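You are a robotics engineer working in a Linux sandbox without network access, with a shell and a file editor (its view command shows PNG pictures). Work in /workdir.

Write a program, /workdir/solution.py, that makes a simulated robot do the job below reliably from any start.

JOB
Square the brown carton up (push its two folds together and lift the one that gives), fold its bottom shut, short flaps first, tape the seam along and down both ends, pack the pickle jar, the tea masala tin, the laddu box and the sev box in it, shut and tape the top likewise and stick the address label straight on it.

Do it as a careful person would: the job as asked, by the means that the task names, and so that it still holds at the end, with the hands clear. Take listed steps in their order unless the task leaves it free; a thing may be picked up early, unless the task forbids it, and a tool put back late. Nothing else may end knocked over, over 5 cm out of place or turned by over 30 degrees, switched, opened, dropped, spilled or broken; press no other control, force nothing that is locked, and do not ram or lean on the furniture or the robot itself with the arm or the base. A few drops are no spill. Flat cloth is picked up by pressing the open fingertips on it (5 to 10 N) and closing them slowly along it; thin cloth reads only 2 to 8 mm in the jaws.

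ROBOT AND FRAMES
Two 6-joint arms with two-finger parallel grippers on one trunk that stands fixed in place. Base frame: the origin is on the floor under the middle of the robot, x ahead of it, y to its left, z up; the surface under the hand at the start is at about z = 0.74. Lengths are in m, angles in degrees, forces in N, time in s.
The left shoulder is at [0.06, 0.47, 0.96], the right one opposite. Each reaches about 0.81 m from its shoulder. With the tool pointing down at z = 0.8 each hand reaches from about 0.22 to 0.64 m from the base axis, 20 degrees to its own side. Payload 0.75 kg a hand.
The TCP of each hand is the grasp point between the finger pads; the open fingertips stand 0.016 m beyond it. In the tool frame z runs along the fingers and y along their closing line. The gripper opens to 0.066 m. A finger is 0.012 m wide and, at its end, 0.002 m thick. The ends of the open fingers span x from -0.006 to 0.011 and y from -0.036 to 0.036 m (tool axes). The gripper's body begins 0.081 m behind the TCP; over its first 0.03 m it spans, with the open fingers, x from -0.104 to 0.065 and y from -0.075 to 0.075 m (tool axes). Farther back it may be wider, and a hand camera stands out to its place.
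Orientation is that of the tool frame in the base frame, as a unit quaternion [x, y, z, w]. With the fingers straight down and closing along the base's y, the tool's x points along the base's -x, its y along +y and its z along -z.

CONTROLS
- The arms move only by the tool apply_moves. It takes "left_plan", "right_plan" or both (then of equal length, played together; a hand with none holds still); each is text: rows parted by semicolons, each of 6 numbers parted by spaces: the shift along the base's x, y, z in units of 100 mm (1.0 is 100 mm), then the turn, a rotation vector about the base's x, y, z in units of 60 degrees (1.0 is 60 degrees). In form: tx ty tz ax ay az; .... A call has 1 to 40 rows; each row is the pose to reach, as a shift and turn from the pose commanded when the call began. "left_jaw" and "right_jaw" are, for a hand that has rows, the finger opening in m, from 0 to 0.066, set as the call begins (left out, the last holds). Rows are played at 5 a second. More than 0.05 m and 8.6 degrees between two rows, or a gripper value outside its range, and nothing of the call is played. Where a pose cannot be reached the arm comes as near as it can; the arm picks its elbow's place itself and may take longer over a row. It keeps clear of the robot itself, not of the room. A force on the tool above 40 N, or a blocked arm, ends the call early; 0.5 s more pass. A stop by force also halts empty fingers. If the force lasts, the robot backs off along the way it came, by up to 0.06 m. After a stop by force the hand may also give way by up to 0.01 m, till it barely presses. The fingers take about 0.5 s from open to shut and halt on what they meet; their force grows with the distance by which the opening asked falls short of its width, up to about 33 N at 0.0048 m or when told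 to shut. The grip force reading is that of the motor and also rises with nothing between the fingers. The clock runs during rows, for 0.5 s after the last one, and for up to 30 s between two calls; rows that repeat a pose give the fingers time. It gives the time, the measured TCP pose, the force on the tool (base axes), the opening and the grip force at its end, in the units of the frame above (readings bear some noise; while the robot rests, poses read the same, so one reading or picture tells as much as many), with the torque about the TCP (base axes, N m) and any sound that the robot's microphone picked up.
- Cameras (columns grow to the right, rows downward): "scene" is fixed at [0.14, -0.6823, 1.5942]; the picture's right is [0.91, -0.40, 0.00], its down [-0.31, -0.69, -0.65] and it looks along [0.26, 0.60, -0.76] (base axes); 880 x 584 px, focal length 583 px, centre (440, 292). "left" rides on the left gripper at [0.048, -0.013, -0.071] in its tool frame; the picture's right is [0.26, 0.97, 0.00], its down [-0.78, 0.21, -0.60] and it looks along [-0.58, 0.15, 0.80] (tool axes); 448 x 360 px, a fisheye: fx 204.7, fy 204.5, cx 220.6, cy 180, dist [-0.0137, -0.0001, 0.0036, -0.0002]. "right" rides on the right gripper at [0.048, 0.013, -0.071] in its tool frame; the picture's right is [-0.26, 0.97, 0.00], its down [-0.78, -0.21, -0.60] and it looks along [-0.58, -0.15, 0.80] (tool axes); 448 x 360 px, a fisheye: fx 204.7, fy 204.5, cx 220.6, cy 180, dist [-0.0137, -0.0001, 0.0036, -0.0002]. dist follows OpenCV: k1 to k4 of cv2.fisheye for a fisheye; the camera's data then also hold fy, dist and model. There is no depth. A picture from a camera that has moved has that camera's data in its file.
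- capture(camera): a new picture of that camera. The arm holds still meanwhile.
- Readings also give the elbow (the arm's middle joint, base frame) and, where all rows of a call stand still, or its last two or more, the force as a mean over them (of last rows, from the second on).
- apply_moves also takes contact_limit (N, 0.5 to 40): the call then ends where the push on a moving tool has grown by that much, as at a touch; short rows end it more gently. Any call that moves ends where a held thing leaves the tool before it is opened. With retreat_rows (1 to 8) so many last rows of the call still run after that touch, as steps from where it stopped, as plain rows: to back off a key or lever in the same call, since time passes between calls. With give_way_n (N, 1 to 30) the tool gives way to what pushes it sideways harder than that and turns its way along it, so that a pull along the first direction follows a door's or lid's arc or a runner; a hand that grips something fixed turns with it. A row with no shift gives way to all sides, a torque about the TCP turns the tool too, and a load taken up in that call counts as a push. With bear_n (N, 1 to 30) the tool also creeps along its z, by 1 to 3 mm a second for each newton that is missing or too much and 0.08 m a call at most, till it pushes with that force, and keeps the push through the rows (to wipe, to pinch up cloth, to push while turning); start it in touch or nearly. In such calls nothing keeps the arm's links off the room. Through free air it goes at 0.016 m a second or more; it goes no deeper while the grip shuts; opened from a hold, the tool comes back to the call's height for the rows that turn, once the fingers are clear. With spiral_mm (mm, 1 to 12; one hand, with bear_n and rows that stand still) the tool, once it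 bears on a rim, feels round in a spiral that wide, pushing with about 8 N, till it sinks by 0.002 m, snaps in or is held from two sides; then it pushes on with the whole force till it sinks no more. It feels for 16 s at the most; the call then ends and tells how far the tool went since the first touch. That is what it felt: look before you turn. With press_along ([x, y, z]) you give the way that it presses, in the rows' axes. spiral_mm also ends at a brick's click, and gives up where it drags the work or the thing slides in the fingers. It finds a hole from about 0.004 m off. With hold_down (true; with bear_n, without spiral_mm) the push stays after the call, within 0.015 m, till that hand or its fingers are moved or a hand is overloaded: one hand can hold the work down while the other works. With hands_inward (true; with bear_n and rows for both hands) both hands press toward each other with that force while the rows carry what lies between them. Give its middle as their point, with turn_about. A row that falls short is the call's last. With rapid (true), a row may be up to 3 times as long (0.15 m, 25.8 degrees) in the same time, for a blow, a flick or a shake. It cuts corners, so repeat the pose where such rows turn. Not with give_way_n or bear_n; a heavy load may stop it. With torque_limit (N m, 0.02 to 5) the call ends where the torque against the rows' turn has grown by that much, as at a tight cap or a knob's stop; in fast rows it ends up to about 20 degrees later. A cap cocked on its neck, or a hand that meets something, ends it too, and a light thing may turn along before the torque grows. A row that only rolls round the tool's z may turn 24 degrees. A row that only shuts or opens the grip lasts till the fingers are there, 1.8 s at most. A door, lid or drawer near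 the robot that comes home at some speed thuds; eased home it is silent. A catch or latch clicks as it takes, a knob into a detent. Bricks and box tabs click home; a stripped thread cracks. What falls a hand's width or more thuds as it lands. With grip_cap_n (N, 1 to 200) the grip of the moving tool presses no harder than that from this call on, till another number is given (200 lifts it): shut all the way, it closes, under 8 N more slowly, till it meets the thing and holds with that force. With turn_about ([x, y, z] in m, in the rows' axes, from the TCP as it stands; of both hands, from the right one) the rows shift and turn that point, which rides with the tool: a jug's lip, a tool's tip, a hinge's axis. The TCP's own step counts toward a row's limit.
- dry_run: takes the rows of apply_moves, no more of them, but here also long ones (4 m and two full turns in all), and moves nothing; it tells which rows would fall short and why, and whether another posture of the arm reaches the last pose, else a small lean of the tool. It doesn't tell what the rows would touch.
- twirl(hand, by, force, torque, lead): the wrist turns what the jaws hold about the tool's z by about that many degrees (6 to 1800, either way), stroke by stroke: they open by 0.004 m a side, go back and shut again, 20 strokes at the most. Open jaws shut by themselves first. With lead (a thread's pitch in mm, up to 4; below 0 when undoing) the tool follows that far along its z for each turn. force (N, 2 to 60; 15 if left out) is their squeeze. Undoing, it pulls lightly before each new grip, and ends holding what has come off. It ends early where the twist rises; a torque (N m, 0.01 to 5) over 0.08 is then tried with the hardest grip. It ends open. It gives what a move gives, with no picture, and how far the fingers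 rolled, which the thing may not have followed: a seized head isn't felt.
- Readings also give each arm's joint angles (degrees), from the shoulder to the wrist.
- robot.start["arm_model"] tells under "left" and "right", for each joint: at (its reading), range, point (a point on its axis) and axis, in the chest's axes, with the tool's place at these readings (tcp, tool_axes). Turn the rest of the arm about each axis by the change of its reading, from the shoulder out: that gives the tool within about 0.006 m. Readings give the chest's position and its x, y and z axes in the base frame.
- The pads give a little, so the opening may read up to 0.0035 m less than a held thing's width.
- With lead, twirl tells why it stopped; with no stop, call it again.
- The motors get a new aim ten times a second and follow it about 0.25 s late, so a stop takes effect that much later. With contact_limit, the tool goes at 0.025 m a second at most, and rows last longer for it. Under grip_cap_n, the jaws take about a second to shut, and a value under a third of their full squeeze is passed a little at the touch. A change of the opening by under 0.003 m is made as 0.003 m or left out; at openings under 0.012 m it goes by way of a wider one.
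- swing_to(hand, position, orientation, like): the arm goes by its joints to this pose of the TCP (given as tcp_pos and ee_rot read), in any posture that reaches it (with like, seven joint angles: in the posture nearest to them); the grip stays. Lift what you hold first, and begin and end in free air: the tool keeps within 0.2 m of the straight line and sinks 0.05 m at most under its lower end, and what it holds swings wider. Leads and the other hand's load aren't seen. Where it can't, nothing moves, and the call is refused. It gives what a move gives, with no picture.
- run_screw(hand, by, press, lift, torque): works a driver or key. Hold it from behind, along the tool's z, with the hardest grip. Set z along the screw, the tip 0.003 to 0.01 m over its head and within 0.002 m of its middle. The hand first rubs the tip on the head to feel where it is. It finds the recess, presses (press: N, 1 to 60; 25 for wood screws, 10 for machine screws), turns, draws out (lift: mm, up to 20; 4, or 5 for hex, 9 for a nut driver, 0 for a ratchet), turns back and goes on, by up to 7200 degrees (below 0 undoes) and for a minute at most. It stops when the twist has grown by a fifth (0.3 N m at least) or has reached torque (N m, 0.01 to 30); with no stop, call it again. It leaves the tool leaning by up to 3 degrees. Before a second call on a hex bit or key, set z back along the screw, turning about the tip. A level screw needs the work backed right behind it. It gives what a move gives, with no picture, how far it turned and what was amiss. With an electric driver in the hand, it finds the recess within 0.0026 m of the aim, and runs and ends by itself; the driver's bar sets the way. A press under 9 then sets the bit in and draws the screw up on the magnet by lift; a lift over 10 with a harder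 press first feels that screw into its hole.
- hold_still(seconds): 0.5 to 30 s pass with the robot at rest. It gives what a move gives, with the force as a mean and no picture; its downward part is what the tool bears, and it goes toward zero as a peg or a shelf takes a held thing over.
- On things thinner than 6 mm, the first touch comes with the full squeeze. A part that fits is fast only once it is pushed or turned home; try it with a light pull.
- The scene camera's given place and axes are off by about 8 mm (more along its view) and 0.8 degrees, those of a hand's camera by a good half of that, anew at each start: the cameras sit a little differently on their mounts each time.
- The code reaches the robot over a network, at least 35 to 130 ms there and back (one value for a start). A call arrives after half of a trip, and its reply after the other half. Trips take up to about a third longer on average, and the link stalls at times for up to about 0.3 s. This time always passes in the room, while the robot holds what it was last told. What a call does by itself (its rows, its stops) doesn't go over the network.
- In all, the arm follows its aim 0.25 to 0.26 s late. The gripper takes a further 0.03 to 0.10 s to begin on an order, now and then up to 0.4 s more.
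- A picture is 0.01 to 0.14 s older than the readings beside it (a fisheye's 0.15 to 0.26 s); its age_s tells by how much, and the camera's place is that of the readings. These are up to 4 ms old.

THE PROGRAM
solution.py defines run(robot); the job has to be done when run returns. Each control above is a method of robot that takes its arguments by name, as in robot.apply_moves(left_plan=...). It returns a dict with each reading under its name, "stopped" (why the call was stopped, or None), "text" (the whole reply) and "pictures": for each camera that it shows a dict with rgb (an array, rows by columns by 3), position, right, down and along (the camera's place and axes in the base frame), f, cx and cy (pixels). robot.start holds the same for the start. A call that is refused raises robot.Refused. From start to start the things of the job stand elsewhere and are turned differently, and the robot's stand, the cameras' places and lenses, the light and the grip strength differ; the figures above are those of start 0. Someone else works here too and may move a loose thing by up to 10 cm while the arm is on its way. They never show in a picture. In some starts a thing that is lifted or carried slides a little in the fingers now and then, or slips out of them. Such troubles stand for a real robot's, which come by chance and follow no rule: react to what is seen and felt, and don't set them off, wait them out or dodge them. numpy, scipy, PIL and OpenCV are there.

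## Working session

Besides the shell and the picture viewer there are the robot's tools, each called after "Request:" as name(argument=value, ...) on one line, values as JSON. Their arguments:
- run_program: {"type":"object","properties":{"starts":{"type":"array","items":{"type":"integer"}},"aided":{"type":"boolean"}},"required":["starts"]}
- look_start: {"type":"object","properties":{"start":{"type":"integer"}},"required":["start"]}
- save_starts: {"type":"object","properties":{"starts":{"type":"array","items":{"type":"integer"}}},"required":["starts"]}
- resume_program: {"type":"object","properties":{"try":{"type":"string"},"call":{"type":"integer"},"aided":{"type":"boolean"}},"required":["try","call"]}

Start 0 reads:
time_s: 0.0
left_tcp_pos: [0.3709, 0.1937, 0.9928]
left_ee_rot: [0.0, 1.0, 0.004, -0.004]
left_ft_force: [-0.1, 0.3, -0.6]
left_torque: [0.02, -0.01, -0.02]
left_width: 0.0659
left_grip_force: 0.1
left_joint angles: [41.6, 12.3, 0.0, 86.9, 0.1, 81.4, 41.5]
left_elbow: [0.1509, 0.389, 1.2401]
right_tcp_pos: [0.3482, -0.0605, 0.9942]
right_ee_rot: [-0.001, 1.0, -0.005, -0.004]
right_ft_force: [0.4, 0.0, 0.4]
right_torque: [0.01, -0.01, 0.02]
right_width: 0.0659
right_grip_force: 0.0
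right_joint angles: [54.8, 30.5, 0.0, 58.5, 0.1, 91.9, 54.7]
right_elbow: [0.177, -0.3041, 1.1882]
chest position: [0.0002, -0.0001, 0.9599]
chest axes: [[1.0, 0.0004, 0.0], [-0.0004, 1.0, 0.0], [0.0, 0.0, 1.0]]
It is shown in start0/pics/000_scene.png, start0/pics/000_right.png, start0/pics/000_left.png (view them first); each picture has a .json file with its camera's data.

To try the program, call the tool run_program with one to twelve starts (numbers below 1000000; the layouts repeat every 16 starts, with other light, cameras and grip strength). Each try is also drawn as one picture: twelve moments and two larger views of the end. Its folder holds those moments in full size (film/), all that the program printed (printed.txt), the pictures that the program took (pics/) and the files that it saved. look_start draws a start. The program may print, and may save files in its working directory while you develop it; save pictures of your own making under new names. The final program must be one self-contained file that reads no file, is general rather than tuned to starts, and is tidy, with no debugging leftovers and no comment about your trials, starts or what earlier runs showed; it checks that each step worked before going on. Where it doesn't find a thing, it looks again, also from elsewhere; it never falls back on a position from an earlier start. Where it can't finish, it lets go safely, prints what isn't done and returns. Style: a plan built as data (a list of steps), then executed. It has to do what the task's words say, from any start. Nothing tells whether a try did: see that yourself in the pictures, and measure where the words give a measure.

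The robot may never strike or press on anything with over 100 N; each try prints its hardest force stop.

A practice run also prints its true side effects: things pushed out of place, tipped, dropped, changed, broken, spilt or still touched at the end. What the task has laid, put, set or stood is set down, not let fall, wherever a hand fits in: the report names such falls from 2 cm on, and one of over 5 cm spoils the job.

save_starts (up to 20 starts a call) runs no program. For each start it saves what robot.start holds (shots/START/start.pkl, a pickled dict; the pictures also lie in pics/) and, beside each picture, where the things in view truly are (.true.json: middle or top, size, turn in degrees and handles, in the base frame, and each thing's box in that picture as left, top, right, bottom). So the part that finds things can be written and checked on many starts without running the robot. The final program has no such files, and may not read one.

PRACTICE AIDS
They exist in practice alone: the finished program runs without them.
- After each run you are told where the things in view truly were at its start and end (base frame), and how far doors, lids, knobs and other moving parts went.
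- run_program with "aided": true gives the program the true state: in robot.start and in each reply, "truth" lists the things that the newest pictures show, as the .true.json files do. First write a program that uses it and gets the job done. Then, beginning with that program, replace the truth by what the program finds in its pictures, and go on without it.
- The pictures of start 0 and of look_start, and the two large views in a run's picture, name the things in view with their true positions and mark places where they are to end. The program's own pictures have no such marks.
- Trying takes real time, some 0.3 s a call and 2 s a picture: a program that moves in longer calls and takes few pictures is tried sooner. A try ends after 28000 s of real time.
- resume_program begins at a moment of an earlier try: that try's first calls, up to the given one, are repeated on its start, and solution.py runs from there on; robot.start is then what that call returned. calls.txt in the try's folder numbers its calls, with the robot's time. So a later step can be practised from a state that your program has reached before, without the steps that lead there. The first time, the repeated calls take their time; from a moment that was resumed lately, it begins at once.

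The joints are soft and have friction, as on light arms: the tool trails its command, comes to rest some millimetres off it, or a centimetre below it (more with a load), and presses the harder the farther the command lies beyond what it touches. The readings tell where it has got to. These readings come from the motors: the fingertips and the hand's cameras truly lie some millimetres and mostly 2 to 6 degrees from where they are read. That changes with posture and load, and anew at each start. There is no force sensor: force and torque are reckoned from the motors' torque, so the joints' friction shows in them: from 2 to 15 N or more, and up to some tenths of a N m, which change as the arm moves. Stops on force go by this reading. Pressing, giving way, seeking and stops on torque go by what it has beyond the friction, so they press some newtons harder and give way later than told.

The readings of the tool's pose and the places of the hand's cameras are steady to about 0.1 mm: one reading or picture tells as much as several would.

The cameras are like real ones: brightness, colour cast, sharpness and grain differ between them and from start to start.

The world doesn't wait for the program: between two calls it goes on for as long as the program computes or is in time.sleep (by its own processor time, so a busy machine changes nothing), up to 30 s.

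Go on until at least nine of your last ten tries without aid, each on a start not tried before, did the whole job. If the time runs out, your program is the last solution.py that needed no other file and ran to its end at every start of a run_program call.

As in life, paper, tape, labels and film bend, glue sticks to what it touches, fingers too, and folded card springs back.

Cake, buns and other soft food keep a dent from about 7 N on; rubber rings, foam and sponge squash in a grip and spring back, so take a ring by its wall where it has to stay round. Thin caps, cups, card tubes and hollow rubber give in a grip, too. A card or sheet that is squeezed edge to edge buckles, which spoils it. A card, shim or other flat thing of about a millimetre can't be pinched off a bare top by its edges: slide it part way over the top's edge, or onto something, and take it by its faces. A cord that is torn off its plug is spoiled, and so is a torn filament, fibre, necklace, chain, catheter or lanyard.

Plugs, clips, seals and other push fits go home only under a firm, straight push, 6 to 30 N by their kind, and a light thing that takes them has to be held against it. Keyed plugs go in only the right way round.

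```bash
cd /workdir; ls -laR . | head -50; nproc; free -g; python3 --version
```

```text
.:
total 16
drwxr-xr-x  4 agent agent 4096 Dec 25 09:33 .
drwxr-xr-x 22 root  root  4096 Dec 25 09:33 ..
drwxr-xr-x  2 agent agent 4096 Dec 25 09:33 pics
drwxr-xr-x  3 agent agent 4096 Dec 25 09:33 start0

./pics:
total 8
drwxr-xr-x 2 agent agent 4096 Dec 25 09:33 .
drwxr-xr-x 4 agent agent 4096 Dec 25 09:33 ..

./start0:
total 12
drwxr-xr-x 3 agent agent 4096 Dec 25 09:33 .
drwxr-xr-x 4 agent agent 4096 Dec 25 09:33 ..
drwxr-xr-x 2 agent agent 4096 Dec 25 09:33 pics

./start0/pics:
total 1188
drwxr-xr-x 2 agent agent   4096 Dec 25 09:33 .
drwxr-xr-x 3 agent agent   4096 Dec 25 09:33 ..
-rw-r--r-- 1 agent agent    274 Jan  1  1970 000_left.json
-rw-r--r-- 1 agent agent 233882 Jan  1  1970 000_left.png
-rw-r--r-- 1 agent agent    277 Jan  1  1970 000_right.json
-rw-r--r-- 1 agent agent 275158 Jan  1  1970 000_right.png
-rw-r--r-- 1 agent agent    195 Jan  1  1970 000_scene.json
-rw-r--r-- 1 agent agent 675863 Jan  1  1970 000_scene.png
2
               total        used        free      shared  buff/cache   available
Mem:               3           0           3           0           0           3
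Swap:              0           0           0
Python 3.13.15
```

View /workdir/start0/pics/000_scene.png

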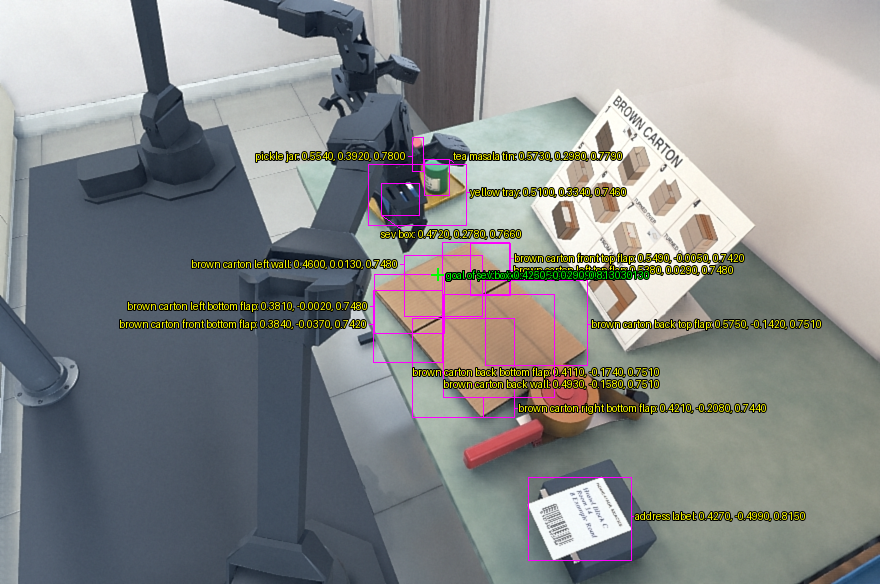

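View /workdir/start0/pics/000_right.png

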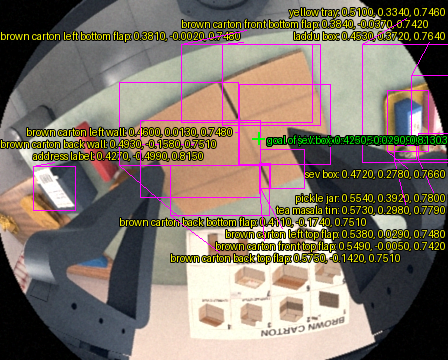

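View /workdir/start0/pics/000_left.png

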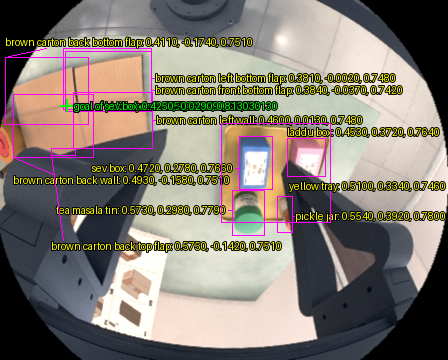

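Request:
save_starts(starts=[0,1,2,3,4,5,6,7,8,9,10,11,12,13,14,15])

```text
shots/0: start.pkl, pics/000_scene.true.json, pics/000_right.true.json, pics/000_left.true.json
shots/1: start.pkl, pics/000_scene.true.json, pics/000_right.true.json, pics/000_left.true.json
shots/2: start.pkl, pics/000_scene.true.json, pics/000_right.true.json, pics/000_left.true.json
shots/3: start.pkl, pics/000_scene.true.json, pics/000_right.true.json, pics/000_left.true.json
shots/4: start.pkl, pics/000_scene.true.json, pics/000_right.true.json, pics/000_left.true.json
shots/5: start.pkl, pics/000_scene.true.json, pics/000_right.true.json, pics/000_left.true.json
shots/6: start.pkl, pics/000_scene.true.json, pics/000_right.true.json, pics/000_left.true.json
shots/7: start.pkl, pics/000_scene.true.json, pics/000_right.true.json, pics/000_left.true.json
shots/8: start.pkl, pics/000_scene.true.json, pics/000_right.true.json, pics/000_left.true.json
shots/9: start.pkl, pics/000_scene.true.json, pics/000_right.true.json, pics/000_left.true.json
shots/10: start.pkl, pics/000_scene.true.json, pics/000_right.true.json, pics/000_left.true.json
shots/11: start.pkl, pics/000_scene.true.json, pics/000_right.true.json, pics/000_left.true.json
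shots/12: start.pkl, pics/000_scene.true.json, pics/000_right.true.json, pics/000_left.true.json
shots/13: start.pkl, pics/000_scene.true.json, pics/000_right.true.json, pics/000_left.true.json
shots/14: start.pkl, pics/000_scene.true.json, pics/000_right.true.json, pics/000_left.true.json
shots/15: start.pkl, pics/000_scene.true.json, pics/000_right.true.json, pics/000_left.true.json
```

```bash
cd /workdir; cat start0/pics/*.json; echo; pip list 2>/dev/null
```

```text
{"position": [0.324, 0.1809, 1.065], "right": [-0.2553, 0.9668, 0.0079], "down": [0.7808, 0.2014, 0.5914], "along": [0.5702, 0.1571, -0.8064], "f": 204.7, "cx": 220.6, "cy": 180.0, "fy": 204.5, "dist": [-0.0137, -0.0001, 0.0036, -0.0002], "model": "fisheye", "age_s": 0.188}{"position": [0.3013, -0.0474, 1.0658], "right": [0.2542, 0.9671, -0.0125], "down": [0.7806, -0.1976, 0.593], "along": [0.571, -0.1605, -0.8051], "f": 204.7, "cx": 220.6, "cy": 180.0, "fy": 204.5, "dist": [-0.0137, -0.0001, 0.0036, -0.0002], "model": "fisheye", "age_s": 0.204}{"position": [0.14, -0.6823, 1.5942], "right": [0.9144, -0.4048, 0.0], "down": [-0.3069, -0.6933, -0.652], "along": [0.2639, 0.5962, -0.7582], "f": 583.4, "cx": 440.0, "cy": 292.0, "age_s": 0.08}
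```

```bash
cd /workdir; ls shots/0 shots/0/pics; cat shots/0/pics/000_scene.true.json; echo; python3 -c "
import pickle
d=pickle.load(open('shots/0/start.pkl','rb'))
for k,v in d.items():
    if k!='pictures': print(k, ':', v)
print({k:{kk:(vv if kk!='rgb' else vv.shape) for kk,vv in v.items()} for k,v in d['pictures'].items()})
"; python3 -c "
import numpy, scipy, cv2, PIL
print(numpy.__version__, scipy.__version__, cv2.__version__, PIL.__version__)"; python3 -c "import matplotlib"; python3 -c "import mujoco"
```

```text
shots/0:
pics
start.pkl

shots/0/pics:
000_left.json
000_left.png
000_left.true.json
000_right.json
000_right.png
000_right.true.json
000_scene.json
000_scene.png
000_scene.true.json
{"time_s": 0.0, "things": [{"name": "pickle jar", "centre": [0.554, 0.392, 0.78], "size": [0.052, 0.052, 0.072], "yaw": -71.0, "tilt": 0, "foot_top_z": [0.744, 0.816], "box": [412, 137, 423, 171]}, {"name": "brown carton inside", "top": [0.425, -0.029, 0.813], "size": [0.198, 0.128], "yaw": -79.0}, {"name": "tea masala tin", "centre": [0.573, 0.298, 0.779], "size": [0.056, 0.056, 0.07], "yaw": -85.0, "tilt": 0, "foot_top_z": [0.744, 0.814], "box": [424, 159, 449, 195]}, {"name": "laddu box", "centre": [0.453, 0.372, 0.764], "size": [0.05, 0.085, 0.04], "yaw": -76.0, "tilt": 0, "foot_top_z": [0.744, 0.784]}, {"name": "sev box", "centre": [0.472, 0.278, 0.766], "size": [0.045, 0.08, 0.045], "yaw": -76.0, "tilt": 0, "foot_top_z": [0.744, 0.789], "box": [381, 183, 419, 215]}, {"name": "address label", "centre": [0.427, -0.499, 0.815], "size": [0.076, 0.114, 0.0], "yaw": -95.0, "tilt": 0, "foot_top_z": [0.814, 0.816], "box": [528, 477, 631, 560]}, {"name": "brown carton left bottom flap", "centre": [0.381, -0.002, 0.748], "handles": [[0.359, -0.029, 0.749]], "moves": "turns",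 "axis": [0.19, -0.98, 0.03], "pivot": [0.416, 0.005, 0.748], "now": 0.0, "shut_open": [90.0, 0.0], "box": [374, 274, 444, 333]}, {"name": "brown carton front bottom flap", "centre": [0.384, -0.037, 0.742], "handles": [[0.351, -0.009, 0.742]], "moves": "turns", "axis": [-0.19, 0.98, 0.0], "pivot": [0.419, -0.03, 0.742], "now": 0.0, "shut_open": [90.0, 0.0], "box": [373, 290, 442, 362]}, {"name": "brown carton back bottom flap", "centre": [0.411, -0.174, 0.751], "handles": [[0.391, -0.213, 0.751]], "moves": "turns", "axis": [0.19, -0.98, 0.0], "pivot": [0.446, -0.167, 0.751], "now": 0.0, "shut_open": [90.0, 0.0], "box": [412, 318, 514, 417]}, {"name": "brown carton left wall", "centre": [0.46, 0.013, 0.748], "moves": "turns", "axis": [-0.98, -0.19, 0.0], "pivot": [0.473, -0.055, 0.749], "now": 2.0, "shut_open": [90.0, 0.0], "box": [404, 255, 482, 316]}, {"name": "brown carton right bottom flap", "centre": [0.421, -0.208, 0.744], "handles": [[0.39, -0.191, 0.743]], "moves": "turns", "axis": [-0.19, 0.98, -0.03], "pivot": [0.456, -0.201, 0.744], "now": -0.0, "shut_open": [90.0, 0.0], "box": [483, 397, 514, 417]}, {"name": "brown carton back wall", "centre": [0.493, -0.158, 0.751], "moves": "turns", "axis": [-0.98, -0.19, 0.0], "pivot": [0.513, -0.261, 0.749], "now": 178.0, "shut_open": [90.0, 0.0], "box": [443, 294, 554, 397]}, {"name": "yellow tray", "centre": [0.51, 0.334, 0.746], "size": [0.2, 0.22, 0.012], "yaw": -79.0, "tilt": 0, "foot_top_z": [0.74, 0.752], "box": [368, 164, 466, 225]}, {"name": "brown carton left top flap", "centre": [0.538, 0.029, 0.748], "handles": [[0.565, 0.034, 0.748]], "moves": "turns", "axis": [-0.19, 0.98, -0.03], "pivot": [0.503, 0.022, 0.748], "now": 0.0, "shut_open": [90.0, 0.0], "box": [442, 242, 509, 294]}, {"name": "brown carton front top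 flap", "centre": [0.549, -0.005, 0.742], "handles": [[0.576, 0.0, 0.742]], "moves": "turns", "axis": [0.19, -0.98, 0.0], "pivot": [0.514, -0.012, 0.742], "now": 0.0, "shut_open": [90.0, 0.0], "box": [470, 243, 510, 295]}, {"name": "brown carton back top flap", "centre": [0.575, -0.142, 0.751], "handles": [[0.602, -0.137, 0.751]], "moves": "turns", "axis": [-0.19, 0.98, 0.0], "pivot": [0.54, -0.149, 0.751], "now": 0.0, "shut_open": [90.0, 0.0], "box": [485, 280, 587, 365]}]}
stopped : None
text : time_s: 0.0
left_tcp_pos: [0.3709, 0.1937, 0.9928]
left_ee_rot: [0.0, 1.0, 0.004, -0.004]
left_ft_force: [-0.1, 0.3, -0.6]
left_torque: [0.02, -0.01, -0.02]
left_width: 0.0659
left_grip_force: 0.1
left_joint angles: [41.6, 12.3, 0.0, 86.9, 0.1, 81.4, 41.5]
left_elbow: [0.1509, 0.389, 1.2401]
right_tcp_pos: [0.3482, -0.0605, 0.9942]
right_ee_rot: [-0.001, 1.0, -0.005, -0.004]
right_ft_force: [0.4, 0.0, 0.4]
right_torque: [0.01, -0.01, 0.02]
right_width: 0.0659
right_grip_force: 0.0
right_joint angles: [54.8, 30.5, 0.0, 58.5, 0.1, 91.9, 54.7]
right_elbow: [0.177, -0.3041, 1.1882]
chest position: [0.0002, -0.0001, 0.9599]
chest axes: [[1.0, 0.0004, 0.0], [-0.0004, 1.0, 0.0], [0.0, 0.0, 1.0]]
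time_s : 0.0
left_tcp_pos : [0.3709, 0.1937, 0.9928]
left_ee_rot : [0.0, 1.0, 0.004, -0.004]
left_ft_force : [-0.1, 0.3, -0.6]
left_torque : [0.02, -0.01, -0.02]
left_width : 0.0659
left_grip_force : 0.1
left_joint angles : [41.6, 12.3, 0.0, 86.9, 0.1, 81.4, 41.5]
left_elbow : [0.1509, 0.389, 1.2401]
right_tcp_pos : [0.3482, -0.0605, 0.9942]
right_ee_rot : [-0.001, 1.0, -0.005, -0.004]
right_ft_force : [0.4, 0.0, 0.4]
right_torque : [0.01, -0.01, 0.02]
right_width : 0.0659
right_grip_force : 0.0
right_joint angles : [54.8, 30.5, 0.0, 58.5, 0.1, 91.9, 54.7]
right_elbow : [0.177, -0.3041, 1.1882]
chest position : [0.0002, -0.0001, 0.9599]
chest axes : [[1.0, 0.0004, 0.0], [-0.0004, 1.0, 0.0], [0.0, 0.0, 1.0]]
arm_model : {'left': {'at': [41.58, 12.31, 0.01, 86.88, 0.1, 81.45, 41.48], 'range': [[-175.0, 175.0], [-104.0, 70.0], [0.0, 0.0], [2.0, 178.0], [-175.0, 175.0], [-105.0, 126.0], [-175.0, 175.0]], 'point': [[0.06, 0.47, -0.048], [0.06, 0.47, 0.0], [0.06, 0.47, 0.0], [0.1514, 0.3889, 0.2804], [0.2991, 0.2579, 0.2485], [0.3729, 0.1924, 0.2325], [0.3719, 0.1931, 0.1278]], 'axis': [[0.0, 0.0, -1.0], [0.6636, 0.7481, 0.0], [0.0, 0.0, 0.0], [0.6636, 0.7481, 0.0], [-0.7385, 0.6551, 0.1597], [0.6634, 0.7483, -0.0016], [0.0094, -0.0062, 0.9999]], 'slides': [False, False, False, False, False, False, False], 'tcp': [0.3711, 0.1936, 0.0328], 'tool_axes': [[-1.0, 0.0005, 0.0086], [0.0006, 1.0, 0.0062], [-0.0086, 0.0062, -0.9999]]}, 'right': {'at': [54.83, 30.48, 0.0, 58.45, 0.07, 91.86, 54.68], 'range': [[-175.0, 175.0], [-104.0, 70.0], [0.0, 0.0], [2.0, 178.0], [-175.0, 175.0], [-105.0, 126.0], [-175.0, 175.0]], 'point': [[0.06, -0.47, -0.0481], [0.06, -0.47, 0.0], [0.06, -0.47, 0.0], [0.1772, -0.3037, 0.2283], [0.2924, -0.1402, 0.2321], [0.35, -0.0585, 0.2339], [0.3491, -0.0596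, 0.1292]], 'axis': [[0.0, 0.0, 1.0], [-0.8174, 0.5761, 0.0], [0.0, 0.0, 0.0], [-0.8174, 0.5761, 0.0], [0.576, 0.8173, 0.0186], [-0.8174, 0.576, 0.0011], [-0.0089, -0.0107, -0.9999]], 'slides': [False, False, False, False, False, False, False], 'tcp': [0.3483, -0.0606, 0.0342], 'tool_axes': [[-1.0, -0.0018, 0.0082], [-0.0018, 0.9999, -0.0107], [-0.0081, -0.0107, -0.9999]]}}
{'scene': {'position': array([ 0.14  , -0.6823,  1.5942]), 'right': array([ 0.9144, -0.4048,  0.    ]), 'down': array([-0.3069, -0.6933, -0.652 ]), 'along': array([ 0.2639,  0.5962, -0.7582]), 'f': 583.4, 'cx': 440.0, 'cy': 292.0, 'age_s': 0.08, 'rgb': (584, 880, 3)}, 'right': {'position': array([ 0.3013, -0.0474,  1.0658]), 'right': array([ 0.2542,  0.9671, -0.0125]), 'down': array([ 0.7806, -0.1976,  0.593 ]), 'along': array([ 0.571 , -0.1605, -0.8051]), 'f': 204.7, 'cx': 220.6, 'cy': 180.0, 'fy': 204.5, 'dist': array([-0.0137, -0.0001,  0.0036, -0.0002]), 'model': 'fisheye', 'age_s': 0.204, 'rgb': (360, 448, 3)}, 'left': {'position': array([0.324 , 0.1809, 1.065 ]), 'right': array([-0.2553,  0.9668,  0.0079]), 'down': array([0.7808, 0.2014, 0.5914]), 'along': array([ 0.5702,  0.1571, -0.8064]), 'f': 204.7, 'cx': 220.6, 'cy': 180.0, 'fy': 204.5, 'dist': array([-0.0137, -0.0001,  0.0036, -0.0002]), 'model': 'fisheye', 'age_s': 0.188, 'rgb': (360, 448, 3)}}
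2.3.5 1.16.1 4.12.0 12.3.0Traceback (most recent call last):
  File "<string>", line 1, in <module>
    import matplotlib
ModuleNotFoundError: No module named 'matplotlib'
```

View /workdir/shots/0/pics/000_scene.png

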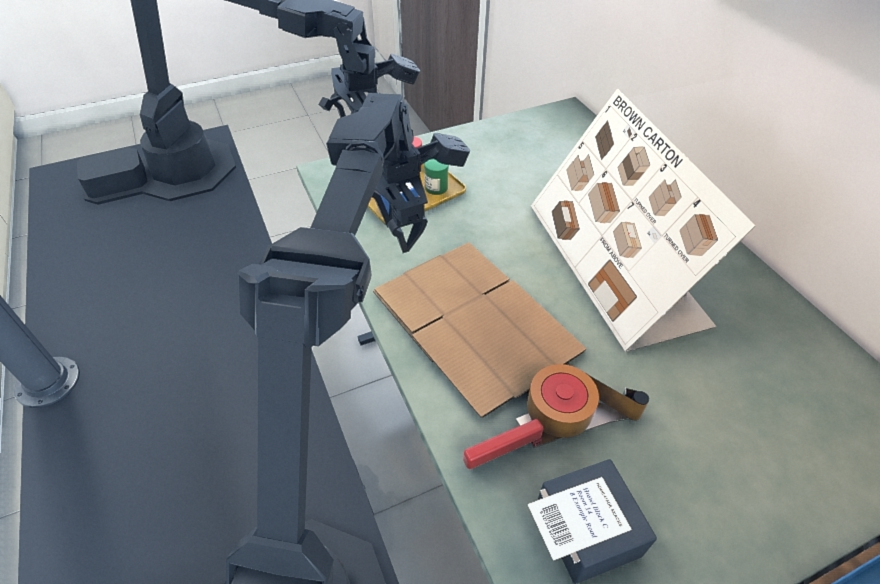

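```bash
cd /workdir; mkdir -p tmp; python3 -c "
from PIL import Image
im=Image.open('shots/0/pics/000_scene.png')
im.crop((520,80,770,360)).resize((1000,1120),Image.LANCZOS).save('tmp/a.png')
im.crop((360,230,680,584)).resize((1120,1239),Image.LANCZOS).save('tmp/b.png')
W=Image.new('RGB',(4*520,4*480))
for i in range(16):
    im=Image.open(f'shots/{i}/pics/000_scene.png').crop((280,104,800,584))
    W.paste(im,((i%4)*520,(i//4)*480))
W.save('tmp/c.png')
"
```

```text
(no output)
```

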